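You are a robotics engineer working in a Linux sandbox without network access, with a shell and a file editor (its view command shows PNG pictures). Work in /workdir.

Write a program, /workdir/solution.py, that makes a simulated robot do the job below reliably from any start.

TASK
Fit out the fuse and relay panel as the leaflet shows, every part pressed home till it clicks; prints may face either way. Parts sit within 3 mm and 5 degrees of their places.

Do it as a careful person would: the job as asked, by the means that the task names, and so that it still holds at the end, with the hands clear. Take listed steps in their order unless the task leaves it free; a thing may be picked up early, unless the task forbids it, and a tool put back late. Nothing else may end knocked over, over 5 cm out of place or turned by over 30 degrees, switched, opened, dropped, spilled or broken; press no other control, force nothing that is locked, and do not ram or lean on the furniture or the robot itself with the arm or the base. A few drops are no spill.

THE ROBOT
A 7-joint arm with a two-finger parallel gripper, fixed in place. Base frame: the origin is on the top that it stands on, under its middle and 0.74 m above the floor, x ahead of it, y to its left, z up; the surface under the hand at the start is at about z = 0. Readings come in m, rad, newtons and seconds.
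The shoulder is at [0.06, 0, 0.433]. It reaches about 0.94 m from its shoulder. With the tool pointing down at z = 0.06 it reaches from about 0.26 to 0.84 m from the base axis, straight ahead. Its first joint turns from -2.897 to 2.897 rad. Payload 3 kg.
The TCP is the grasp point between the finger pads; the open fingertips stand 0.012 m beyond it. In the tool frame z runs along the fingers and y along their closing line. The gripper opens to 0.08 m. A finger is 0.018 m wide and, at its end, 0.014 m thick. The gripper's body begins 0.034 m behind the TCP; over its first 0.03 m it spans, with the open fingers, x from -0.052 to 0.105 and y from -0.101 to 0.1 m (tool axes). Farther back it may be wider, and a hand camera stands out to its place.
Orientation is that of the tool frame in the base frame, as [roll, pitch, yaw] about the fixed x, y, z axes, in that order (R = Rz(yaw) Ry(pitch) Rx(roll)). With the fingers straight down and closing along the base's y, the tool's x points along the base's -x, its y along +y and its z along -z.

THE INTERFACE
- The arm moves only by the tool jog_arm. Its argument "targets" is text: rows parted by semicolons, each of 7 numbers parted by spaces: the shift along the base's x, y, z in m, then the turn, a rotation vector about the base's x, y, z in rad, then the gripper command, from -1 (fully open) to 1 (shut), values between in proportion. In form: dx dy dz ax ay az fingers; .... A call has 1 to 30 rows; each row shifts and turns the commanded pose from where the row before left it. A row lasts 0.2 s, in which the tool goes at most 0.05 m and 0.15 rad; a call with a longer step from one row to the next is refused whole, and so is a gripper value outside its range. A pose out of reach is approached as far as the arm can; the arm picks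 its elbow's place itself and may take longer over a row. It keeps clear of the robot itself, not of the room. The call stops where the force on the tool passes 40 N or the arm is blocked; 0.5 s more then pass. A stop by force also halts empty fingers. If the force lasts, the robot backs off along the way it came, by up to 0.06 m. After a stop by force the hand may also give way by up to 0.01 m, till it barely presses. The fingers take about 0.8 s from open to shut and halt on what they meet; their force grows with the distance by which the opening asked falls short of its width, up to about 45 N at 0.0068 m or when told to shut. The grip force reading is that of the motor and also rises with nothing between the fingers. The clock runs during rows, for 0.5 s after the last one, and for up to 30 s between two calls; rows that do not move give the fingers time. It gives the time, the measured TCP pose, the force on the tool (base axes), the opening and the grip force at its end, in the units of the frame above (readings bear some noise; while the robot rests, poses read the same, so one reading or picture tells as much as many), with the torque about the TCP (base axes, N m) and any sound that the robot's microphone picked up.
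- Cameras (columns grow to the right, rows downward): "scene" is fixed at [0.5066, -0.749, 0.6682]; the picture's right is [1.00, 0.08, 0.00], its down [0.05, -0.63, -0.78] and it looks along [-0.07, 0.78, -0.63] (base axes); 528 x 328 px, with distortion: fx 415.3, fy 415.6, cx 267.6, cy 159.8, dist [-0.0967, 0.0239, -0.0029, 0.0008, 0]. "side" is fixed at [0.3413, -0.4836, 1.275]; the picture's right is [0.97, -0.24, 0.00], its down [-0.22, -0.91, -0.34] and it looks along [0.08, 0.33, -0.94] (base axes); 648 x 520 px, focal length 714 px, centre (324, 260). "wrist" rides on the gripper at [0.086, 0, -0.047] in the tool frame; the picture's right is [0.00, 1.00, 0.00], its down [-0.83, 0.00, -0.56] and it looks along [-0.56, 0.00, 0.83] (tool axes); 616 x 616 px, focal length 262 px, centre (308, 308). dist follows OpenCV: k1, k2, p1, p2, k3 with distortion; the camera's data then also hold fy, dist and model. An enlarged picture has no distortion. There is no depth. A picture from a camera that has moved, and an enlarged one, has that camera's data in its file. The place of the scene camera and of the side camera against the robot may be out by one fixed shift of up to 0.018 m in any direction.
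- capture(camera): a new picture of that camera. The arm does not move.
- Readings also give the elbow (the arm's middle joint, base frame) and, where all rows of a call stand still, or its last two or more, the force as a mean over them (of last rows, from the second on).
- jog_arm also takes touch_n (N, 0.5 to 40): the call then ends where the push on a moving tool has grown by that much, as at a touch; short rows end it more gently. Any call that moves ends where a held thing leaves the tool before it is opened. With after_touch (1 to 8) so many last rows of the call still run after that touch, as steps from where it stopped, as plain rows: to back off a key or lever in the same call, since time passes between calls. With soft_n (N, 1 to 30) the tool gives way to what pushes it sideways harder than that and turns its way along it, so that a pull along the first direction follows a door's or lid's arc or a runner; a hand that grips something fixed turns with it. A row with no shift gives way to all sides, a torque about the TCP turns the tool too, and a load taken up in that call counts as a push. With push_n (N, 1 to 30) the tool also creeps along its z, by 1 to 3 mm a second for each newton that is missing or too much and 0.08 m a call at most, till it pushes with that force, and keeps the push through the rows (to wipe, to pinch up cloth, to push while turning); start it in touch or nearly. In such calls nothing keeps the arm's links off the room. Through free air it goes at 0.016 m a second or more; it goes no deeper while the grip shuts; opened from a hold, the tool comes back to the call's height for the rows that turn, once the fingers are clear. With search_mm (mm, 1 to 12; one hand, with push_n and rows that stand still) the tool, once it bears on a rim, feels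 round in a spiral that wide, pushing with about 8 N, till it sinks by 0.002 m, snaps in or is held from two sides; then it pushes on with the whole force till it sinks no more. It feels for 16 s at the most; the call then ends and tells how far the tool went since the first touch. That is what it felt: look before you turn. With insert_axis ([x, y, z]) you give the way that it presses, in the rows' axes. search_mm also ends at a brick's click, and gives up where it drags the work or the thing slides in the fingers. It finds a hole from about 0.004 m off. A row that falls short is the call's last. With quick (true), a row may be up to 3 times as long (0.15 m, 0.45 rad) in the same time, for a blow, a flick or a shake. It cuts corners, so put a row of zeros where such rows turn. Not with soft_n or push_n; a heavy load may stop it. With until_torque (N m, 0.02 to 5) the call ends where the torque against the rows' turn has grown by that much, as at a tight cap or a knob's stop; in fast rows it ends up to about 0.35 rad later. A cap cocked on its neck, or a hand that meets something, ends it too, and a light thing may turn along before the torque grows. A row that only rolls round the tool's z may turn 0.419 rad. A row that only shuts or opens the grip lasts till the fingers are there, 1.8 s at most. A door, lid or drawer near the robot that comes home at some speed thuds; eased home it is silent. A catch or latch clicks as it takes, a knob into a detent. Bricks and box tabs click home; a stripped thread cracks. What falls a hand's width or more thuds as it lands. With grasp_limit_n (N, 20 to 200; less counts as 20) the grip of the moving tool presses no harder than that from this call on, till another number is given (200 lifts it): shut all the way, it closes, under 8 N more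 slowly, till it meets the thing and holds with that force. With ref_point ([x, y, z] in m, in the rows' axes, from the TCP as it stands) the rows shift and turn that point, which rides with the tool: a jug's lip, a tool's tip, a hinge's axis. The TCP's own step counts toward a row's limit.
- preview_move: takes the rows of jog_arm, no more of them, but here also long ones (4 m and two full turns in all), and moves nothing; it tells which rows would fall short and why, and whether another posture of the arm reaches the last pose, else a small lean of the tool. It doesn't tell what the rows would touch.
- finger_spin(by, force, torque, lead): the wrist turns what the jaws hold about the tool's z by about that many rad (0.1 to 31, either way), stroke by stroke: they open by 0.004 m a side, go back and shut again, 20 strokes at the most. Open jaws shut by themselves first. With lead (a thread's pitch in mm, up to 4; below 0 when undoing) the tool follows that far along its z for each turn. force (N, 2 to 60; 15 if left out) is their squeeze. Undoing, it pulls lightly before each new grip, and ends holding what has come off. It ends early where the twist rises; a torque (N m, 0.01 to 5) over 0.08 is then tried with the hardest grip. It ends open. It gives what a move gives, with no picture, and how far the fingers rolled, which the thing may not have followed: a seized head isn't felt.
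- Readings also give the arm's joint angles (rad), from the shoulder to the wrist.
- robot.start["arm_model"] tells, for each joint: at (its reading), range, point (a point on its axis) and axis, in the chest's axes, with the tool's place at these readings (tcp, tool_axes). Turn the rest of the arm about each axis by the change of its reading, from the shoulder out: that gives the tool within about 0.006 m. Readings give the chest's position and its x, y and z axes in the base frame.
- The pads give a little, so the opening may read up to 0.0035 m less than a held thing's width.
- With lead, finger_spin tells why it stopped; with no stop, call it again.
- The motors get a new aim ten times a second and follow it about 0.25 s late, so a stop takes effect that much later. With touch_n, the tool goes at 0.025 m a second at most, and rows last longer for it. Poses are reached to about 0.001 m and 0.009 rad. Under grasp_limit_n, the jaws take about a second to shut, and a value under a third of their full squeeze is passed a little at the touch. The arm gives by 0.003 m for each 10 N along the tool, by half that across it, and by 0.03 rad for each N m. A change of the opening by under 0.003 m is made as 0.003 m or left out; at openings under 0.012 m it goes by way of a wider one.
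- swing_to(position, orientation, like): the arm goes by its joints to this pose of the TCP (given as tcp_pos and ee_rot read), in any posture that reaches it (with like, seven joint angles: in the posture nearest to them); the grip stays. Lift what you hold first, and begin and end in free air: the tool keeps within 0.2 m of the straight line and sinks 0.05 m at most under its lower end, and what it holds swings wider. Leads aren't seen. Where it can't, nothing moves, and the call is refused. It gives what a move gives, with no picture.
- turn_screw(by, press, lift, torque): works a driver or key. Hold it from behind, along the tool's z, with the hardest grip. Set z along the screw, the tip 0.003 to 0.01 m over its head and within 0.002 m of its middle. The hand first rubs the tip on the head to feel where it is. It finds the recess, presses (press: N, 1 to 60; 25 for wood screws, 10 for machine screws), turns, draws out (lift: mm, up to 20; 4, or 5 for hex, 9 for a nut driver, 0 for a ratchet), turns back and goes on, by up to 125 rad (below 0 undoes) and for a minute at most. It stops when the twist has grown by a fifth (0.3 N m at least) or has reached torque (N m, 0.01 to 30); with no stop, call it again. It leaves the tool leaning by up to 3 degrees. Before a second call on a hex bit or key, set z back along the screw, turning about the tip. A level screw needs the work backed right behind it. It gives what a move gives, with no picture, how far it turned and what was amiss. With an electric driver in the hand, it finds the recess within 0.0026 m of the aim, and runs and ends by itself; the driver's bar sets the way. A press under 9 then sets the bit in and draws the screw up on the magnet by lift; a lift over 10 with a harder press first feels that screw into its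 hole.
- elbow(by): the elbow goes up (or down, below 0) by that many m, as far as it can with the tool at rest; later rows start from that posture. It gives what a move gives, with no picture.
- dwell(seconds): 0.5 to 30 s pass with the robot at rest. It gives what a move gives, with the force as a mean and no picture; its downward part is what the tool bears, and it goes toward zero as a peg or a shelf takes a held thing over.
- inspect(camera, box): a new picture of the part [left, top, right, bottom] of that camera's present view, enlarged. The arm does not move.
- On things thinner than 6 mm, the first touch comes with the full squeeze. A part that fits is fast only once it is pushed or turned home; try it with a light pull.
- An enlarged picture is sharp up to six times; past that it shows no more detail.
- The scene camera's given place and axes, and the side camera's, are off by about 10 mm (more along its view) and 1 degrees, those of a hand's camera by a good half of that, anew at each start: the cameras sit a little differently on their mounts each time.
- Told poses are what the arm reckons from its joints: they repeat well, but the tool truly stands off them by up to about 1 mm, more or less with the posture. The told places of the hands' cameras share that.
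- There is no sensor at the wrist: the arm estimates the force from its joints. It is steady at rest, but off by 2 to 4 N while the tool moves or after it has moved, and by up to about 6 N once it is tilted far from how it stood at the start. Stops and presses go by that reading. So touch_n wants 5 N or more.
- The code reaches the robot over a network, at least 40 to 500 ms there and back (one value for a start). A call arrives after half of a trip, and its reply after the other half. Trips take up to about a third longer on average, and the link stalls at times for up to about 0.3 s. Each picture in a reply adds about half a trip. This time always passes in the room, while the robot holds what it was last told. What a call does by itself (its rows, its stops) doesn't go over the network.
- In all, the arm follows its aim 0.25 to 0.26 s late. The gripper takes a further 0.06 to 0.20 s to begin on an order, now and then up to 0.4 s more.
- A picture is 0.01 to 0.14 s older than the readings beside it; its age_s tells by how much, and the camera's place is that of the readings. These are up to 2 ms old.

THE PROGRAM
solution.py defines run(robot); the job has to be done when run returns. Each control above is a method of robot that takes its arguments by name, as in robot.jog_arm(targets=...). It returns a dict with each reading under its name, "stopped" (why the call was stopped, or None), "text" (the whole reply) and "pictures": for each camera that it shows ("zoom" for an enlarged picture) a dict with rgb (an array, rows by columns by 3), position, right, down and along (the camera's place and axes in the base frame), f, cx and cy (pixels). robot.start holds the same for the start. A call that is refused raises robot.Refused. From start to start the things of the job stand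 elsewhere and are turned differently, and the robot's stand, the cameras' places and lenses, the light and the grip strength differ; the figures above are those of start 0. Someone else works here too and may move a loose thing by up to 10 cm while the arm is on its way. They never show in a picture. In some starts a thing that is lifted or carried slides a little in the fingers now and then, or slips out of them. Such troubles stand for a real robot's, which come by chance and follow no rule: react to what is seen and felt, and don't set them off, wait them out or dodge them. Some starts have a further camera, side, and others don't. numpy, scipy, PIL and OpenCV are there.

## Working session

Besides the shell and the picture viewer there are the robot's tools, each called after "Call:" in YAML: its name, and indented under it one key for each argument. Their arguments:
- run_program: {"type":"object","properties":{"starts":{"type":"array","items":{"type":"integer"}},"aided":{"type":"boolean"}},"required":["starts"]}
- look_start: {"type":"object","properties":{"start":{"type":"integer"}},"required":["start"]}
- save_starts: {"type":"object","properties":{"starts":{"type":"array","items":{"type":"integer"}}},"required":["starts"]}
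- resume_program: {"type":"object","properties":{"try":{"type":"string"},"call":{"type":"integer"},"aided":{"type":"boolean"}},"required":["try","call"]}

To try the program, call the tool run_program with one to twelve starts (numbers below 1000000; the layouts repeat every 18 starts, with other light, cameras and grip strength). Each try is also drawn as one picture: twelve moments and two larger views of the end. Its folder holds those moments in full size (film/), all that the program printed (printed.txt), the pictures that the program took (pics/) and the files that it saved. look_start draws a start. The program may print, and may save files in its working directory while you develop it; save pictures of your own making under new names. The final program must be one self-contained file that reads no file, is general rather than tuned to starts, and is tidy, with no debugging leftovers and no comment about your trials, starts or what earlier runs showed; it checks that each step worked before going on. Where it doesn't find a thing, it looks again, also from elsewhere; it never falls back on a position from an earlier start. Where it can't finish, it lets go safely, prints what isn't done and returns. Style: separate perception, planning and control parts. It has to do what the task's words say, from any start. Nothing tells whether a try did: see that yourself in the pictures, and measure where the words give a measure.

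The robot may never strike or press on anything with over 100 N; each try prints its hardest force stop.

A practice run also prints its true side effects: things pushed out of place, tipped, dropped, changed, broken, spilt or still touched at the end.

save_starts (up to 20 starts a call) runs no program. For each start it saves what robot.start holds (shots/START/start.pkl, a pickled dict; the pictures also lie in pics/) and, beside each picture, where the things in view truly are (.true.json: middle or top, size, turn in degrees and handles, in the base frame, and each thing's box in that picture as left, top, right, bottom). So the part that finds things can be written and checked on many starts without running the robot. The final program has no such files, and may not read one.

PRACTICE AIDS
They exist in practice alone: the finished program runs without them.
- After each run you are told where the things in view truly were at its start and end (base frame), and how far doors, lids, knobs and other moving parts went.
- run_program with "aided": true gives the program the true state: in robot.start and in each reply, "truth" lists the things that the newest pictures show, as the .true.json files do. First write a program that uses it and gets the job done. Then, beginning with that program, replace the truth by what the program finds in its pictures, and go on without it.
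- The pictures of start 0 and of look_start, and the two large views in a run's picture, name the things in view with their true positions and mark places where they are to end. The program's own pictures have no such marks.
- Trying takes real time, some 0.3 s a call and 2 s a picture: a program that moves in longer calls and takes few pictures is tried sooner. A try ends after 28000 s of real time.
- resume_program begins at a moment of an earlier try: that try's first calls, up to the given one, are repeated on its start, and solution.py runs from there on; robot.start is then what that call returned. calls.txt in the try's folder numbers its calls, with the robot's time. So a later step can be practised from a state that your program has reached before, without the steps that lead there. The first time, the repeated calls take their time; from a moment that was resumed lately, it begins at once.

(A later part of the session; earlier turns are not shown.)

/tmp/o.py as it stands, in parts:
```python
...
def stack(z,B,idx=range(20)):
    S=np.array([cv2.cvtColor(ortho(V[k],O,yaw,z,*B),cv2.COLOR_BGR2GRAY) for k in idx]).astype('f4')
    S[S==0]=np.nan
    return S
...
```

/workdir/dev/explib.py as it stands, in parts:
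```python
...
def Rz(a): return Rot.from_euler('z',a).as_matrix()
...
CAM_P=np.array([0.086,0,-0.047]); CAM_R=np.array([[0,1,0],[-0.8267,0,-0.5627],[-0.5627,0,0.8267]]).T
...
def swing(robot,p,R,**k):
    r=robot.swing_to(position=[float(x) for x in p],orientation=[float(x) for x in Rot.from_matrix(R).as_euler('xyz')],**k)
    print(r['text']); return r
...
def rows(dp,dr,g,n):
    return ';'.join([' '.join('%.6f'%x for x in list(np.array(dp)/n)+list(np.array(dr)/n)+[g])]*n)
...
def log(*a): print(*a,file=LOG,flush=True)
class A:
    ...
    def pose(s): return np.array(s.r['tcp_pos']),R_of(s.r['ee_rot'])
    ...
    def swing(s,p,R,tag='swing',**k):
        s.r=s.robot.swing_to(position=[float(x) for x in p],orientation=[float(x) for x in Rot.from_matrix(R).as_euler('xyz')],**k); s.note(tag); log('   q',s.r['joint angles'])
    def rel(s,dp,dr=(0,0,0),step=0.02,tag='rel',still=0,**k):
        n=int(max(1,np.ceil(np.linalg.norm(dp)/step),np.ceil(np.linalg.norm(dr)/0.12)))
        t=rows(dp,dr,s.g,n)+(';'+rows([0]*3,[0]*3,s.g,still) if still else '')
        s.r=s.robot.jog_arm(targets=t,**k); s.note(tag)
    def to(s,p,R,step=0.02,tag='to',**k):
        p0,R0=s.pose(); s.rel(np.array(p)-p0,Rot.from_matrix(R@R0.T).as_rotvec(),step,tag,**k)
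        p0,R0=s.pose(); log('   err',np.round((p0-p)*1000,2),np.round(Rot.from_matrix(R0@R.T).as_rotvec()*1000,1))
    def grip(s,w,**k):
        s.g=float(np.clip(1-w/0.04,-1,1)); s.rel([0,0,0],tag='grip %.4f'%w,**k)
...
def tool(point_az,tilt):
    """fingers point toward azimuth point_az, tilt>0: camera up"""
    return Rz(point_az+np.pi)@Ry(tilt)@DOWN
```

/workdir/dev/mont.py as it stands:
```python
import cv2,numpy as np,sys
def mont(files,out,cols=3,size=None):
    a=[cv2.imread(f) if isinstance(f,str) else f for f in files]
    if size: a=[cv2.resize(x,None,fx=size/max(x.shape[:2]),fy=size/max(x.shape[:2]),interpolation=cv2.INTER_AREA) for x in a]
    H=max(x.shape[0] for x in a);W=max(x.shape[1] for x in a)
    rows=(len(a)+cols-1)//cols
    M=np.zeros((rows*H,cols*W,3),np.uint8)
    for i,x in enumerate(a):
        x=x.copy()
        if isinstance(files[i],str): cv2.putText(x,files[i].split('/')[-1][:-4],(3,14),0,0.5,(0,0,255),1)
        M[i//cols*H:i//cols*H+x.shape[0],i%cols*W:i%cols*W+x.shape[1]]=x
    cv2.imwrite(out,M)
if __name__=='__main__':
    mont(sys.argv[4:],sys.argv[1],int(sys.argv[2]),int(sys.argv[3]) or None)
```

```bash
cd /workdir; d=$(ls -d runs/*start0 | tail -1); cut -c1-460 $d/log.txt
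```

```text
rel 1.5 [0.5097, 0.139, 0.343] [3.141, 0.0, -3.142] F [0.4, -2.5, -1.8] T [0.35, 0.11, 0.01] w 0.08 0.1 []
swing 7.0 [0.4196, -0.3398, 0.1998] [-3.137, 0.731, -0.52] F [0.7, 1.1, -1.0] T [0.04, -0.11, 0.19] w 0.08 0.0 []
   q [-1.405, 0.817, 0.808, 1.778, -0.565, 1.595, -2.934]
rel 9.3 [0.4199, -0.3404, 0.0694] [-3.14, 0.733, -0.525] F [0.7, -0.4, 0.7] T [0.09, -0.07, 0.28] w 0.0202 0.0 []
camera touch 14.8 [0.4196, -0.3407, 0.0272] [-3.139, 0.73, -0.523] F [0.7, -1.6, 2.3] T [0.11, -0.11, 0.11] w 0.0202 0.0 ["stopped in row 23: the force on the tool changed by as much as was asked; the commanded pose now lies on the row's line, as far along as the tool got"]
rel 16.4 [0.4192, -0.3398, 0.0777] [-3.138, 0.731, -0.524] F [0.2, -1.2, -0.6] T [0.24, 0.06, 0.09] w 0.0202 0.1 []
zero 17.5 [ 0.3 -0.1 -0.2] [ 1.  2. -0.] [0.4, -1.0, -0.6]
zero 18.6 [ 0.3 -0.1 -0.2] [ 1.  2. -0.] [0.3, -1.1, -0.5]
zero 19.8 [ 0.3 -0.1 -0.2] [ 1.  2. -0.] [0.2, -1.1, -0.6]
down1 20.9 [ 0.4  0.1 -0.4] [ 1.  2. -0.] [-0.2, -0.9, 0.9]
down1 22.0 [ 0.3 -0.1 -0.4] [ 1.  2. -0.] [-0.6, -0.9, 1.2]
down1 23.2 [ 0.4 -0.1 -0.3] [ 1.  2. -0.] [-0.2, -1.4, 1.4]
down1 24.3 [ 0.4 -0.2 -0.3] [ 1.  2. -0.] [0.1, -1.3, 1.0]
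down1 25.4 [ 0.4  0.  -0.4] [ 1.  2. -0.] [-0.1, -1.9, 0.2]
down1 26.6 [ 0.2 -0.1 -0.6] [ 1.  2. -0.] [-0.4, -1.0, 0.3]
down1 27.7 [ 0.5 -0.1 -0.4] [ 1.  2. -0.] [-0.3, -1.3, 0.5]
down1 28.9 [ 0.4  0.  -0.4] [ 1.  2. -0.] [0.1, -2.0, 0.0]
x0.2 30.0 [ 0.2 -0.1 -0.3] [ 1.  2. -0.] [0.0, -2.0, -0.2]
x0.2 31.1 [ 0.9 -0.2 -0.4] [ 1.  2. -0.] [-0.4, -1.7, -0.6]
x0.2 32.2 [ 0.7 -0.3 -0.4] [ 1.  2. -0.] [-0.4, -1.6, -0.6]
x0.2 33.3 [ 0.5 -0.3 -0.4] [ 1.  2. -0.] [-0.4, -1.7, -0.5]
x0.2 34.5 [ 0.3 -0.3 -0.4] [ 1.  2. -0.] [-0.4, -1.6, -0.5]
x0.2 35.6 [ 0.1 -0.3 -0.4] [ 1.  2. -0.] [-0.3, -1.6, -0.4]
x0.2 36.7 [ 0.9  0.1 -0.5] [ 1.  2. -0.] [-0.6, -1.2, 0.5]
x0.2 37.8 [ 0.7  0.  -0.5] [ 1.  2. -0.] [-0.6, -1.3, 0.4]
-x0.2 39.0 [ 0.9  0.  -0.5] [ 1.  2. -0.] [-0.6, -1.3, 0.4]
-x0.2 40.1 [ 1.1  0.  -0.5] [ 1.  2. -0.] [-0.7, -1.3, 0.4]
-x0.2 41.3 [ 1.3  0.  -0.5] [ 1.  2. -0.] [-0.6, -1.2, 0.4]
-x0.2 42.4 [ 0.5  0.  -0.4] [ 1.  2. -0.] [0.2, -1.4, 0.9]
-x0.2 43.5 [ 0.7  0.1 -0.5] [ 1.  2. -0.] [0.1, -1.5, 1.0]
-x0.2 44.7 [ 0.9  0.  -0.5] [ 1.  2. -0.] [0.2, -1.5, 0.9]
-x0.2 45.9 [ 1.1  0.1 -0.5] [ 1.  2. -0.] [0.1, -1.6, 1.0]
-x0.2 47.0 [ 1.3  0.1 -0.5] [ 1.  2. -0.] [0.3, -1.7, 1.1]
up10 48.9 [ 0.4 -0.2 -0.4] [ 1.  2. -0.] [-0.3, -1.0, -1.7]
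dn10 50.9 [ 1.4 -0.2 -0.4] [ 1.  2. -0.] [-0.3, -1.4, 1.5]
up10 52.8 [ 0.2 -0.1 -0.5] [ 1.  2. -0.] [0.3, -1.3, -1.5]
dn10 54.7 [ 1.3 -0.1 -0.2] [ 1.  2. -0.] [0.7, -0.8, 0.4]
up10 56.6 [ 0.5 -0.1 -0.1] [-0.  2.  1.] [0.0, -1.5, -0.7]
dn10 58.7 [1.2 0.3 0. ] [ 1.  2. -0.] [-0.2, -1.6, 0.8]
up10 60.6 [ 0.8 -0.2 -0.7] [ 1.  2. -0.] [0.9, -2.3, -1.8]
dn10 62.5 [ 0.9 -0.2 -0.5] [ 1.  2. -0.] [0.7, -1.2, 0.1]
up10t 64.4 [ 0.6 -0.1  0.1] [ 1.  2. -0.] [1.3, -0.3, -1.0]
dn10t 66.3 [ 0.9 -0.3 -0.1] [ 1.  2. -0.] [1.4, -1.4, 1.1]
up10t 68.3 [ 1.4 -0.3 -0.1] [-0.  2.  1.] [-0.9, -2.8, -1.3]
dn10t 70.2 [ 1.3 -0.2 -0.2] [ 1.  2. -0.] [-0.1, -1.2, 0.4]
up10t 72.2 [ 0.5 -0.3 -0.3] [ 1.  2. -0.] [1.8, -1.4, -1.0]
dn10t 74.1 [ 1.1  0.  -0.7] [ 1.  2. -0.] [0.9, -1.3, 1.9]
y10 76.2 [ 1.2 -0.4 -0.5] [ 1.  2. -0.] [1.0, -2.1, -1.1]
-y10 78.3 [ 1.  -0.3 -0.3] [ 1.  2. -0.] [0.4, 1.2, 1.2]
y10 80.5 [ 1.2 -0.6 -0.6] [ 1.  2. -0.] [0.3, -2.0, 0.9]
-y10 82.6 [ 0.8 -0.5 -0.6] [ 1.  2. -0.] [-0.2, 1.7, -0.4]
y10 84.7 [ 0.4 -0.1 -0.4] [ 1.  2. -0.] [0.5, -1.6, -1.0]
-y10 86.9 [ 1.1 -0.4 -0.4] [ 1.  2. -0.] [0.9, -0.6, -0.3]
```

```bash
cd /workdir; cat dev/explib.py > solution.py; cat >> solution.py <<'E'
import time
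def run(robot):
    a=A(robot); rad=np.radians
    a.rel([0,0,0.08]); a.g=0.5
    P=np.array([0.42,-0.34,0.15]); R=tool(rad(-30),rad(-35))
    a.swing(P,R); cmd=P.copy()
    def rep(tag):
        t0=time.time(); c=robot.capture(camera='wrist')['pictures']['wrist']; dt=time.time()-t0
        C=np.stack([c['right'],c['down'],c['along']],1); R2=C@CAM_R.T; p2=c['position']-R2@CAM_P
        p,R1=a.pose(); log(tag,a.r['t'],'read',np.round((p-cmd)*1000,1),np.round(Rot.from_matrix(R1@R.T).as_rotvec()*1000,0),'cam',np.round((p2-cmd)*1000,1),np.round(Rot.from_matrix(R2@R.T).as_rotvec()*1000,1),'%.1f'%dt)
    def step(d,tag,**k):
        nonlocal cmd
        a.r=robot.jog_arm(targets=rows(d,[0,0,0],a.g,k.pop('n',1))+k.pop('more',''),**k); cmd=cmd+d
        rep(tag)
    rep('swing'); rep('again')
    for i in range(2): step(np.zeros(3),'zero')
    step(np.array([0,0,-0.08]),'dn80',n=4); rep('again')
    for i in range(3): step(np.array([0,0,-0.001]),'down1')
    for i in range(6): step(np.array([0.0002,0,0]),'x0.2')
    for i in range(4): step(np.array([-0.0002,0,0]),'-x0.2')
    for i in range(2): step(np.array([0,0,0.01]),'up10',n=5); step(np.array([0,0,-0.01]),'dn10',n=5)
    for i in range(2): step(np.array([0,0.01,0]),'y10',n=2); step(np.array([0,-0.01,0]),'-y10',n=2)
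    step(np.array([0,0,0.2]),'up200',n=5); rep('again');step(np.array([0,0,-0.2]),'dn200',n=5); rep('again')
E
```

```text
(no output)
```

Call:
run_program:
  starts: [0]

```text
start 0: the program ran to its end; ended at 63 s after 59 calls; force stops 0; side effects: none; picture: runs/009_start0/film.png
truly, at the start (base frame, m): five amp fuse middle [0.329, 0.08, 0.01], turned -148.0 degrees; ten amp fuse middle [0.342, -0.192, 0.002], turned -68.0 degrees; twenty amp fuse middle [0.421, -0.141, 0.002], turned -166.0 degrees; fifteen amp fuse middle [0.556, -0.157, 0.01], turned 66.0 degrees; seven and a half amp fuse middle [0.325, -0.041, 0.002], turned 162.0 degrees; thirty amp fuse middle [0.346, 0.025, 0.01], turned 56.0 degrees; starter relay middle [0.469, -0.155, 0.01], turned 57.0 degrees; lamp relay middle [0.694, -0.126, 0.01], turned -146.0 degrees; flasher unit middle [0.574, 0.013, 0.013], turned 63.0 degrees; ignition unit middle [0.719, -0.157, 0.015], turned 36.0 degrees; diode block middle [0.779, -0.089, 0.007], turned -49.0 degrees; test port bung middle [0.554, -0.268, 0.009], turned 1.0 degrees; fuse cover middle [0.406, 0.129, 0.018], turned 121.0 degrees; leaflet middle [0.654, 0.191, 0.133], turned -52.0 degrees; fuse parts board middle [0.354, 0.116, 0.009], turned -56.0 degrees; freeze spray can middle [0.396, 0.537, 0.103], turned -37.0 degrees
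truly, at the end (base frame, m): five amp fuse middle [0.329, 0.08, 0.01], turned -148.0 degrees; ten amp fuse middle [0.342, -0.192, 0.002], turned -68.0 degrees; twenty amp fuse middle [0.421, -0.141, 0.002], turned -166.0 degrees; fifteen amp fuse middle [0.556, -0.157, 0.01], turned 66.0 degrees; seven and a half amp fuse middle [0.325, -0.041, 0.002], turned 162.0 degrees; thirty amp fuse middle [0.346, 0.025, 0.01], turned 56.0 degrees; starter relay middle [0.469, -0.155, 0.01], turned 57.0 degrees; lamp relay middle [0.694, -0.126, 0.01], turned -146.0 degrees; flasher unit middle [0.574, 0.013, 0.013], turned 63.0 degrees; ignition unit middle [0.719, -0.157, 0.015], turned 36.0 degrees; diode block middle [0.779, -0.089, 0.007], turned -49.0 degrees; test port bung middle [0.554, -0.268, 0.009], turned 1.0 degrees; fuse cover middle [0.406, 0.129, 0.018], turned 121.0 degrees; relay parts board middle [0.671, -0.238, 0.01], turned -42.0 degrees
```

```bash
cd /workdir; d=$(ls -d runs/*start0 | tail -1); cut -c1-260 $d/log.txt
```

```text
rel 1.5 [0.5097, 0.139, 0.343] [3.141, 0.0, -3.142] F [0.4, -2.5, -1.8] T [0.35, 0.11, 0.01] w 0.08 0.1 []
swing 6.9 [0.4196, -0.3404, 0.1499] [3.14, 0.613, -0.527] F [0.6, 0.7, -1.3] T [0.05, -0.03, 0.2] w 0.08 0.0 []
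   q [-1.447, 0.86, 0.803, 1.866, -0.658, 1.393, -2.887]
swing 6.9 read [-0.4 -0.4 -0.1] [-0.  3. -2.] cam [ 0.4  0.5 -0. ] [-0.7  2.2 -2.2] 2.2
again 6.9 read [-0.4 -0.4 -0.1] [-0.  3. -2.] cam [ 0.5  0.4 -0. ] [-0.8  2.2 -2.3] 1.4
zero 9.9 read [-0.1  0.  -0.1] [-0.  3. -2.] cam [ 0.4  0.4 -0. ] [-0.8  2.2 -2.3] 1.4
zero 11.7 read [-0.1  0.  -0.1] [-0.  3. -2.] cam [ 0.4  0.4 -0. ] [-0.8  2.2 -2.3] 1.4
dn80 14.1 read [-0.1 -0.2  0.1] [ 0.  3. -4.] cam [0.5 0.3 0.2] [-0.8  2.7 -3.2] 1.5
again 14.1 read [-0.1 -0.2  0.1] [ 0.  3. -4.] cam [0.5 0.4 0.2] [-0.7  2.7 -3.1] 1.5
down1 16.6 read [0.  0.1 0.1] [-0.  3. -2.] cam [ 0.4  0.2 -0. ] [-0.7  2.4 -2.7] 1.4
down1 18.2 read [-0.2  0.   0.3] [-0.  3. -2.] cam [0.5 0.5 0.1] [-0.7  2.5 -2.8] 1.8
down1 20.0 read [-0.1  0.  -0.1] [-0.  3. -2.] cam [ 0.6  0.2 -0.1] [-0.7  2.3 -2.2] 1.4
x0.2 21.8 read [-0.3 -0.1  0. ] [-0.  3. -2.] cam [ 0.4  0.2 -0.1] [-0.7  2.4 -2.2] 1.4
x0.2 23.5 read [-0.5 -0.1  0. ] [-0.  3. -2.] cam [ 0.2  0.2 -0.1] [-0.7  2.4 -2.2] 2.0
x0.2 25.2 read [ 0.3  0.4 -0.2] [-0.  3. -2.] cam [0.8 0.4 0. ] [-0.9  1.6 -2.4] 1.5
x0.2 26.9 read [-0.1  0.   0. ] [-0.  3. -2.] cam [0.5 0.3 0.1] [-0.9  1.6 -2.4] 1.4
x0.2 28.6 read [-0.3  0.   0. ] [-0.  3. -2.] cam [0.3 0.3 0.1] [-0.9  1.6 -2.4] 1.8
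x0.2 30.4 read [-0.5  0.   0. ] [-0.  3. -2.] cam [0.1 0.3 0.1] [-0.9  1.6 -2.5] 1.4
-x0.2 32.1 read [-0.3  0.   0. ] [-0.  3. -2.] cam [0.3 0.3 0.1] [-0.9  1.6 -2.4] 1.4
-x0.2 33.9 read [-0.1  0.   0. ] [-0.  3. -2.] cam [0.5 0.3 0.1] [-0.9  1.6 -2.5] 1.9
-x0.2 35.6 read [0.2 0.  0. ] [-0.  3. -2.] cam [0.7 0.3 0.1] [-0.9  1.6 -2.4] 1.4
-x0.2 37.4 read [0.3 0.  0. ] [-0.  3. -2.] cam [0.9 0.3 0.1] [-0.9  1.6 -2.5] 1.3
up10 40.0 read [-0.2  0.2 -0.4] [-0.  3. -2.] cam [0.5 0.4 0.2] [-0.8  2.5 -2.7] 1.9
dn10 42.5 read [-0.1 -0.4 -0.3] [ 0.  3. -2.] cam [ 0.7  0.1 -0.4] [-0.7  2.4 -2.4] 1.3
up10 45.1 read [-0.5 -0.1 -0.3] [-0.  3. -2.] cam [-0.   0.1 -0.5] [-0.4  2.4 -2.6] 1.9
dn10 47.8 read [ 0.  -0.1 -0.3] [ 0.  3. -2.] cam [ 0.7  0.2 -0.3] [-0.4  2.5 -2.3] 1.3
y10 49.6 read [ 0.3 -0.4 -0.4] [-0.  3. -2.] cam [ 0.8 -0.1 -0.3] [-0.6  2.  -2.8] 1.5
-y10 51.7 read [-0.1  0.4 -0.3] [ 0.  3. -2.] cam [ 0.2  0.7 -0.6] [-0.6  2.5 -2.6] 1.5
y10 53.8 read [ 0.5  0.4 -0.4] [-0.  3. -2.] cam [ 0.8  0.5 -0.7] [-1.   2.3 -2.3] 1.4
-y10 55.8 read [ 0.1  0.5 -0.2] [ 0.  3. -2.] cam [ 0.5  0.5 -0.1] [-0.8  2.6 -2.5] 1.9
up200 58.4 read [-0.4  0.4  0.4] [-1.  1. -2.] cam [ 0.5  0.7 -0.1] [-0.7  2.1 -2.6] 1.5
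again 58.4 read [-0.4  0.4  0.4] [-1.  1. -2.] cam [ 0.6  0.7 -0.2] [-0.7  2.4 -2.6] 1.5
dn200 61.5 read [-0.4 -0.3  0.2] [ 1.  5. -2.] cam [0.3 0.1 0.2] [-0.7  2.4 -2.7] 1.9
again 61.5 read [-0.4 -0.3  0.2] [ 1.  5. -2.] cam [0.3 0.1 0.3] [-0.8  2.1 -2.6] 1.5
```

```bash
cd /workdir; tail -6 runs/007_start0/calls.txt; cat >> dev/explib.py <<'E'
def T_of(p,R):
    T=np.eye(4);T[:3,:3]=R;T[:3,3]=p;return T
def part_frame(tip,a,wdir):
    z=-np.array(a,float); y=np.array(wdir,float); y-=z*(y@z); y/=np.linalg.norm(y)
    return T_of(tip,np.stack([np.cross(y,z),y,z],1))
PANEL=T_of([0.5166,-0.0493,0],Rz(np.radians(-45.1)))
E
cat dev/explib.py > solution.py; cat >> solution.py <<'E'
def run(robot):
    a=A(robot); rad=np.radians; a.g=1
    robot.start['pictures']=pickle.load(open('/workdir/shots/0/start.pkl','rb'))['pictures'] if False else robot.start.get('pictures')
    az=rad(135); ax=Rz(az)[:,0]; G=np.array([0.45,-0.33,0]); H=G-0.0064*ax
    Tt=T_of([0.4538,-0.3345,0.0164],tool(az,rad(52)))
    Tp=part_frame(H+0.0188*ax+[0,0,0.0017],ax*np.cos(0.05)-[0,0,np.sin(0.05)],Tt[:3,1])
    hand=np.linalg.inv(Tp)@Tt
    for flip in (0,np.pi):
        Tg=PANEL@T_of([-0.0548,-0.0227,0.0373],Rz(flip))@hand
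        if Tg[:3,0]@PANEL[:3,0]<0: break
    p,R=Tg[:3,3],Tg[:3,:3]; log(p,R)
    a.rel([0,0,0.1])
    a.swing(p+[0,0,0.15],R)
    a.to(p+[0,0,0.02],R); a.hand(100,400)
    a.rel([0,0,-0.017]); a.hand(100,400)
    for i in range(10):
        a.rel([0,0,-0.001],tag='in %d'%(i-2))
        if a.r['ft_force'][2]>12: break
    a.hand(100,400)
    a.grip(0.026); a.hand(100,400)
    a.rel([0,0,0.06])
    top=(PANEL@[-0.0548,-0.0227,0.0373+0.0123,1])[:3]
    R=tool(rad(-45+180),0)@Rz(np.pi)
    a.g=1; a.to(top+[0,0,0.04],R); a.hand(100,380)
    a.rel([0,0,-0.018])
    for i in range(16):
        a.rel([0,0,-0.001],tag='press %d'%(9-i))
        if a.r['ft_force'][2]>30: break
    a.rel([0,0,0.03]); a.hand(100,380)
E
```

```text
28 52.9 s inspect
29 55.0 s jog_arm
30 55.4 s inspect
31 62.4 s swing_to
32 62.8 s inspect
33 63.4 s capture
```

Call:
resume_program:
  try: "007_start0"
  call: 30

```text
start 0: the program ran to its end; ended at 112 s after 41 calls; force stops 1, the hardest at 40 N; side effects: none; picture: runs/010_start0/film.png
truly, at the start (base frame, m): five amp fuse middle [0.329, 0.08, 0.01], turned -148.0 degrees; ten amp fuse middle [0.342, -0.192, 0.002], turned -68.0 degrees; twenty amp fuse middle [0.421, -0.141, 0.002], turned -166.0 degrees; fifteen amp fuse middle [0.556, -0.157, 0.01], turned 66.0 degrees; seven and a half amp fuse middle [0.325, -0.041, 0.002], turned 162.0 degrees; thirty amp fuse middle [0.346, 0.025, 0.01], turned 56.0 degrees; starter relay middle [0.469, -0.155, 0.01], turned 57.0 degrees; lamp relay middle [0.694, -0.126, 0.01], turned -146.0 degrees; flasher unit middle [0.574, 0.013, 0.013], turned 63.0 degrees; ignition unit middle [0.719, -0.157, 0.015], turned 36.0 degrees; diode block middle [0.779,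 -0.089, 0.007], turned -49.0 degrees; test port bung middle [0.554, -0.268, 0.009], turned 1.0 degrees; fuse cover middle [0.406, 0.129, 0.018], turned 121.0 degrees; leaflet middle [0.654, 0.191, 0.133], turned -52.0 degrees; fuse parts board middle [0.354, 0.116, 0.009], turned -56.0 degrees; freeze spray can middle [0.396, 0.537, 0.103], turned -37.0 degrees
truly, at the end (base frame, m): five amp fuse middle [0.329, 0.08, 0.01], turned -148.0 degrees; ten amp fuse middle [0.462, -0.027, 0.044], turned 135.0 degrees; twenty amp fuse middle [0.388, -0.141, 0.002], turned 158.0 degrees; fifteen amp fuse middle [0.556, -0.157, 0.01], turned 66.0 degrees; seven and a half amp fuse middle [0.325, -0.041, 0.002], turned 162.0 degrees; thirty amp fuse middle [0.346, 0.025, 0.01], turned 56.0 degrees; starter relay middle [0.423, -0.186, 0.01], turned -1.0 degrees; lamp relay middle [0.694, -0.126, 0.01], turned -146.0 degrees; flasher unit middle [0.574, 0.013, 0.013], turned 63.0 degrees; ignition unit middle [0.719, -0.157, 0.015], turned 36.0 degrees; diode block middle [0.779, -0.089, 0.007], turned -49.0 degrees; test port bung middle [0.554, -0.268, 0.009], turned 1.0 degrees; fuse cover middle [0.406, 0.129, 0.018], turned 121.0 degrees; fuse parts board middle [0.354, 0.116, 0.009], turned -56.0 degrees; leaflet middle [0.654, 0.191, 0.133], turned -52.0 degrees; relay parts board middle [0.671, -0.238, 0.01], turned -42.0 degrees
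```

```bash
cd /workdir; d=$(ls -d runs/*start0* | tail -1); echo $d; cut -c1-230 $d/log.txt; python3 dev/mont.py pics/a.png 3 500 $(ls $d/pics/*zoom.png | tail -6)
```

```text
runs/010_start0
[ 0.45176948 -0.01710283  0.05628085] [[-5.77259084e-01  7.08339838e-01  4.06234691e-01]
 [ 5.79277624e-01  7.05871571e-01 -4.07655198e-01]
 [-5.75507936e-01 -2.15130672e-17 -8.17796194e-01]]
rel 57.7 [0.4534, -0.3346, 0.2157] [-3.14, -0.907, 2.358] F [0.4, -1.2, -0.8] T [0.27, -0.07, 0.04] w 0.0182 45.4 []
swing 63.5 [0.4519, -0.0174, 0.2063] [-3.138, 0.609, 2.358] F [0.1, -4.5, 0.7] T [0.44, -0.04, 0.03] w 0.0182 45.2 []
   q [1.539, 0.724, -1.471, 2.861, -0.86, -0.276, 1.901]
to 65.8 [0.452, -0.0173, 0.0756] [3.136, 0.614, 2.351] F [0.3, -2.4, 2.2] T [0.21, 0.22, 0.07] w 0.0182 45.0 []
   err [ 0.23 -0.2  -0.68] [ 2.7 -3.8 -0.2]
rel 67.5 [0.4522, -0.0175, 0.0591] [3.138, 0.616, 2.351] F [-1.5, -2.8, 1.8] T [0.42, -0.1, 0.15] w 0.0182 44.4 []
in -2 69.3 [0.4513, -0.0174, 0.058] [3.138, 0.616, 2.351] F [-0.2, -3.6, 1.4] T [0.5, 0.02, 0.05] w 0.0182 44.8 []
in -1 70.4 [0.4525, -0.0176, 0.057] [3.138, 0.616, 2.351] F [-0.6, -3.8, 2.1] T [0.57, 0.14, 0.11] w 0.0182 44.5 []
in 0 71.6 [0.4522, -0.0177, 0.0566] [3.136, 0.618, 2.351] F [2.5, -4.3, 4.3] T [0.48, 0.1, 0.06] w 0.0182 44.6 []
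in 1 72.8 [0.4521, -0.0176, 0.0563] [3.138, 0.619, 2.351] F [1.7, -5.5, 5.2] T [0.49, 0.17, 0.06] w 0.0182 45.1 []
in 2 73.9 [0.4524, -0.0175, 0.0553] [3.138, 0.619, 2.349] F [2.5, -6.0, 6.4] T [0.48, 0.14, 0.07] w 0.0182 44.8 []
in 3 75.0 [0.4523, -0.0176, 0.055] [3.134, 0.621, 2.349] F [3.2, -4.7, 7.7] T [0.44, 0.04, 0.11] w 0.0182 45.3 []
in 4 76.2 [0.4522, -0.0176, 0.0546] [3.137, 0.621, 2.349] F [0.6, -4.6, 10.5] T [0.39, 0.07, 0.07] w 0.0182 45.4 []
in 5 77.3 [0.4522, -0.0176, 0.0542] [3.137, 0.621, 2.349] F [0.5, -4.3, 10.7] T [0.37, 0.05, 0.04] w 0.0182 44.7 []
in 6 78.5 [0.4523, -0.0175, 0.0529] [3.137, 0.621, 2.349] F [0.6, -4.7, 11.7] T [0.42, 0.08, 0.04] w 0.0182 44.4 []
in 7 79.8 [0.4523, -0.0174, 0.0524] [3.136, 0.625, 2.347] F [0.6, -6.6, 14.3] T [0.4, 0.07, 0.04] w 0.0182 44.7 []
grip 0.0260 83.0 [0.4522, -0.0175, 0.0527] [3.136, 0.625, 2.347] F [0.0, -4.0, 2.3] T [0.51, 0.19, 0.02] w 0.0262 0.1 []
rel 85.2 [0.4519, -0.0167, 0.1092] [3.14, 0.616, 2.352] F [1.1, -3.1, 0.6] T [0.34, 0.12, -0.1] w 0.0262 0.1 []
to 89.8 [0.4587, -0.0239, 0.0971] [2.853, 0.173, 0.301] F [0.3, -3.1, 0.5] T [0.4, 0.01, -0.02] w 0.0 34.0 ['out of reach, approached as far as the arm can: row 18 (row 18: joint 7 at its end (1 is at the shoulder); short by 0.001
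   err [-3.14  2.61  7.5 ] [-250.9  248.3 1100.7]
rel 91.6 [0.4588, -0.0246, 0.0791] [2.852, 0.175, 0.3] F [0.4, -2.8, 0.3] T [0.37, 0.06, -0.07] w 0.0 34.4 []
press 9 92.7 [0.4588, -0.0242, 0.0781] [2.852, 0.175, 0.3] F [1.2, -1.7, 0.5] T [0.31, 0.15, -0.04] w 0.0 34.6 []
press 8 93.9 [0.4587, -0.0244, 0.077] [2.852, 0.175, 0.3] F [0.4, -2.1, 0.5] T [0.26, 0.14, -0.05] w 0.0 34.1 []
press 7 95.1 [0.4586, -0.0242, 0.0759] [2.852, 0.175, 0.3] F [0.9, -2.0, 1.3] T [0.28, 0.12, -0.05] w 0.0 34.0 []
press 6 96.3 [0.4589, -0.0243, 0.0751] [2.852, 0.175, 0.3] F [0.7, -1.7, 0.9] T [0.25, 0.13, -0.02] w 0.0 33.7 []
press 5 97.5 [0.4585, -0.0243, 0.0739] [2.852, 0.175, 0.3] F [0.7, -1.3, 0.8] T [0.27, 0.18, 0.03] w 0.0 34.0 []
press 4 98.6 [0.4584, -0.0244, 0.073] [2.852, 0.175, 0.3] F [0.9, -1.5, 1.5] T [0.2, 0.17, 0.0] w 0.0 33.8 []
press 3 99.7 [0.4584, -0.0239, 0.072] [2.852, 0.175, 0.3] F [0.6, -2.0, 1.1] T [0.27, 0.16, 0.02] w 0.0 34.3 []
press 2 100.9 [0.4586, -0.0241, 0.0711] [2.852, 0.175, 0.3] F [1.0, -1.0, 1.4] T [0.15, 0.18, 0.01] w 0.0 33.7 []
press 1 102.1 [0.4586, -0.024, 0.0699] [2.852, 0.175, 0.3] F [0.4, -1.4, 1.9] T [0.26, 0.03, 0.08] w 0.0 33.9 []
press 0 103.2 [0.4587, -0.0239, 0.0691] [2.852, 0.175, 0.3] F [0.2, -1.4, 1.8] T [0.23, -0.03, 0.08] w 0.0 34.1 []
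press -1 104.3 [0.4586, -0.0244, 0.068] [2.852, 0.175, 0.3] F [0.8, -2.7, 0.3] T [0.32, 0.01, 0.14] w 0.0 34.0 []
press -2 105.4 [0.4587, -0.0243, 0.0675] [2.852, 0.175, 0.3] F [0.8, -2.9, 2.1] T [0.38, 0.07, 0.09] w 0.0 33.9 []
press -3 106.6 [0.4587, -0.0239, 0.0673] [2.852, 0.173, 0.3] F [0.8, -2.8, 3.1] T [0.38, 0.08, 0.09] w 0.0 33.8 []
press -4 107.7 [0.459, -0.0237, 0.067] [2.852, 0.173, 0.3] F [0.1, -2.8, 5.2] T [0.41, -0.01, 0.1] w 0.0 34.2 []
press -5 108.8 [0.4593, -0.0232, 0.0664] [2.852, 0.171, 0.3] F [-0.1, -1.4, 7.2] T [0.39, -0.12, 0.16] w 0.0 34.6 []
press -6 110.0 [0.4594, -0.0233, 0.0662] [2.852, 0.169, 0.302] F [1.0, -0.5, 7.6] T [0.38, -0.11, 0.11] w 0.0 34.1 []
rel 111.3 [0.4583, -0.0239, 0.0935] [2.854, 0.175, 0.302] F [0.8, -1.5, 0.3] T [0.07, -0.01, 0.01] w 0.0 34.2 []
```

View /workdir/pics/a.png

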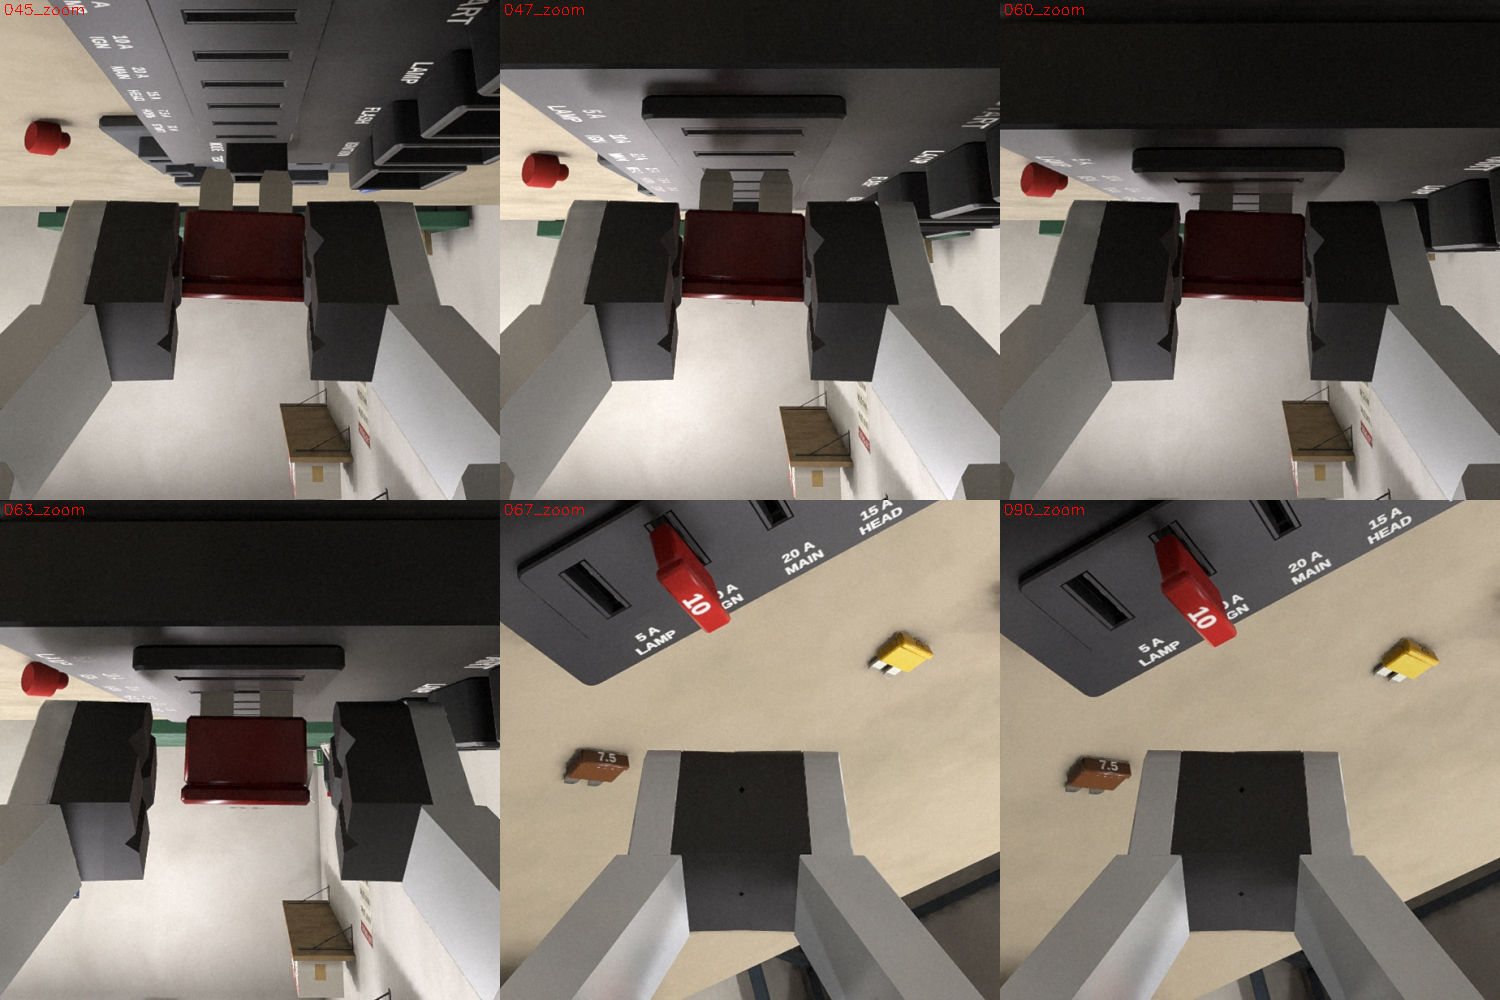

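```bash
cd /workdir; sed -n 16,24p runs/010_start0/calls.txt | head -3; grep -n "85.2\|83.0" runs/010_start0/calls.txt; cat dev/explib.py > solution.py; cat >> solution.py <<'E'
def run(robot):
    a=A(robot); rad=np.radians; a.g=1
    top=(PANEL@[-0.0548,-0.0227,0.0373+0.0123,1])[:3]
    R=tool(rad(-45),0)
    a.rel([0,0,0.1])
    a.swing(top+[0,0,0.15],R,like=[0,0.2,0,2.4,0,0.6,0])
    a.rel([0,0,-0.11]); a.hand(100,380)
    a.rel([0,0,-0.022])
    for i in range(20):
        a.rel([0,0,-0.001],tag='press %d'%(5-i))
        if a.r['ft_force'][2]>30: break
    a.rel([0,0,0.03]); a.hand(100,380)
E
```

```text
16 32.3 s jog_arm
17 36.5 s swing_to
18 38.0 s jog_arm
48:48 83.0 s jog_arm
50:50 85.2 s jog_arm
```

```bash
cd /workdir; ls; ls runs; cat solution.py; ls dev
```

```text
dev
pics
runs
shots
solution.py
start0
002_start1
003_start0
004_start0
005_start0
006_start0
006_start18
006_start36
007_start0
008_start0
009_start0
010_start0
import numpy as np, pickle, cv2
from scipy.spatial.transform import Rotation as Rot
def R_of(r): return Rot.from_euler('xyz', r).as_matrix()
def Rz(a): return Rot.from_euler('z',a).as_matrix()
def Ry(a): return Rot.from_euler('y',a).as_matrix()
def Rx(a): return Rot.from_euler('x',a).as_matrix()
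DOWN=np.diag([-1.,1,-1])
CAM_P=np.array([0.086,0,-0.047]); CAM_R=np.array([[0,1,0],[-0.8267,0,-0.5627],[-0.5627,0,0.8267]]).T
def cam_pose(pos,along,down):
    along=np.array(along,float);along/=np.linalg.norm(along)
    down=np.array(down,float);down-=along*(down@along);down/=np.linalg.norm(down)
    C=np.stack([np.cross(down,along),down,along],1)
    R=C@CAM_R.T
    return np.array(pos)-R@CAM_P,R
def swing(robot,p,R,**k):
    r=robot.swing_to(position=[float(x) for x in p],orientation=[float(x) for x in Rot.from_matrix(R).as_euler('xyz')],**k)
    print(r['text']); return r
def save(name,r):
    pickle.dump(r,open(name+'.pkl','wb'))
def proj(c,P):
    d=np.asarray(P)-c['position']; z=d@c['along']
    x,y=d@c['right']/z,d@c['down']/z
    if 'dist' in c:
        k1,k2,p1,p2,k3=c['dist']; r2=x*x+y*y; g=1+k1*r2+k2*r2*r2+k3*r2**3
        x,y=x*g+2*p1*x*y+p2*(r2+2*x*x),y*g+p1*(r2+2*y*y)+2*p2*x*y
    return np.stack([c['f']*x+c['cx'],c.get('fy',c['f'])*y+c['cy']],-1)
def zoom_at(robot,cam,P,half):
    c=robot.start['pictures'][cam]; u,v=proj(c,P); H,W=c['rgb'].shape[:2]
    hw=half*W/H
    u=np.clip(u,hw,W-hw); v=np.clip(v,half,H-half)
    return robot.inspect(camera=cam,box=[int(u-hw),int(v-half),int(u+hw),int(v+half)])
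def rows(dp,dr,g,n):
    return ';'.join([' '.join('%.6f'%x for x in list(np.array(dp)/n)+list(np.array(dr)/n)+[g])]*n)
def brief(r): return {k:r.get(k) for k in ('t','tcp_pos','ee_rot','ft_force','ft_torque','grip_width','stopped')}
def look(robot,target,dist,az,el_from_vert,zooms,tag):
    """camera at dist from target; it looks along horizontal azimuth az, tipped from the vertical"""
    h=np.array([np.cos(az),np.sin(az),0]); t=el_from_vert
    d=h*np.sin(t)+np.array([0,0,-np.cos(t)])
    # target appears 17 degrees above the picture's centre (clear of the fingers)
    t2=t+np.radians(14)
    a=h*np.sin(t2)+np.array([0,0,-np.cos(t2)]); dn=h*np.cos(t2)+np.array([0,0,np.sin(t2)])
    p,R=cam_pose(np.array(target)-d*dist,a,dn)
    try: r=robot.swing_to(position=[float(x) for x in p],orientation=[float(x) for x in Rot.from_matrix(R).as_euler('xyz')])
    except robot.Refused as e:
        print('refused',tag,e); return
    print(tag,brief(r))
    c=robot.capture(camera='wrist')['pictures']['wrist']
    out={'reply':{k:v for k,v in r.items() if k!='pictures'},'wrist':c,'zooms':[]}
    for P,size in zooms:
        u,v=proj(c,P); half=max(52,262*size/2/((np.array(P)-c['position'])@c['along']))
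        u=np.clip(u,half,616-half);v=np.clip(v,half,616-half)
        z=robot.inspect(camera='wrist',box=[int(u-half),int(v-half),int(u+half),int(v+half)])['pictures']['zoom']
        out['zooms'].append(z)
    save(tag,out)
LOG=open('log.txt','w')
def log(*a): print(*a,file=LOG,flush=True)
class A:
    def __init__(s,robot): s.robot=robot; s.r=robot.start; s.g=-1; s.cmd=None
    def pose(s): return np.array(s.r['tcp_pos']),R_of(s.r['ee_rot'])
    def note(s,tag):
        r=s.r; extra=[l for l in r['text'].split('\n') if not l.startswith(('t:','tcp_','ee_','ft_','grip_','finger_f','joint','elbow','chest','stops so','mean force'))]
        log(tag,r['t'],r['tcp_pos'],r['ee_rot'],'F',r['ft_force'],'T',r['ft_torque'],'w',r['grip_width'],r['finger_force'],extra)
    def swing(s,p,R,tag='swing',**k):
        s.r=s.robot.swing_to(position=[float(x) for x in p],orientation=[float(x) for x in Rot.from_matrix(R).as_euler('xyz')],**k); s.note(tag); log('   q',s.r['joint angles'])
    def rel(s,dp,dr=(0,0,0),step=0.02,tag='rel',still=0,**k):
        n=int(max(1,np.ceil(np.linalg.norm(dp)/step),np.ceil(np.linalg.norm(dr)/0.12)))
        t=rows(dp,dr,s.g,n)+(';'+rows([0]*3,[0]*3,s.g,still) if still else '')
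        s.r=s.robot.jog_arm(targets=t,**k); s.note(tag)
    def to(s,p,R,step=0.02,tag='to',**k):
        p0,R0=s.pose(); s.rel(np.array(p)-p0,Rot.from_matrix(R@R0.T).as_rotvec(),step,tag,**k)
        p0,R0=s.pose(); log('   err',np.round((p0-p)*1000,2),np.round(Rot.from_matrix(R0@R.T).as_rotvec()*1000,1))
    def grip(s,w,**k):
        s.g=float(np.clip(1-w/0.04,-1,1)); s.rel([0,0,0],tag='grip %.4f'%w,**k)
    def hand(s,half=60,v=425): return s.robot.inspect(camera='wrist',box=[308-half,v-half,308+half,v+half])
def tool(point_az,tilt):
    """fingers point toward azimuth point_az, tilt>0: camera up"""
    return Rz(point_az+np.pi)@Ry(tilt)@DOWN
def T_of(p,R):
    T=np.eye(4);T[:3,:3]=R;T[:3,3]=p;return T
def part_frame(tip,a,wdir):
    z=-np.array(a,float); y=np.array(wdir,float); y-=z*(y@z); y/=np.linalg.norm(y)
    return T_of(tip,np.stack([np.cross(y,z),y,z],1))
PANEL=T_of([0.5166,-0.0493,0],Rz(np.radians(-45.1)))
def run(robot):
    a=A(robot); rad=np.radians; a.g=1
    top=(PANEL@[-0.0548,-0.0227,0.0373+0.0123,1])[:3]
    R=tool(rad(-45),0)
    a.rel([0,0,0.1])
    a.swing(top+[0,0,0.15],R,like=[0,0.2,0,2.4,0,0.6,0])
    a.rel([0,0,-0.11]); a.hand(100,380)
    a.rel([0,0,-0.022])
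    for i in range(20):
        a.rel([0,0,-0.001],tag='press %d'%(5-i))
        if a.r['ft_force'][2]>30: break
    a.rel([0,0,0.03]); a.hand(100,380)
ba.py
ba0.pkl
ba18.pkl
ba36.pkl
explib.py
mont.py
ortho.py
```

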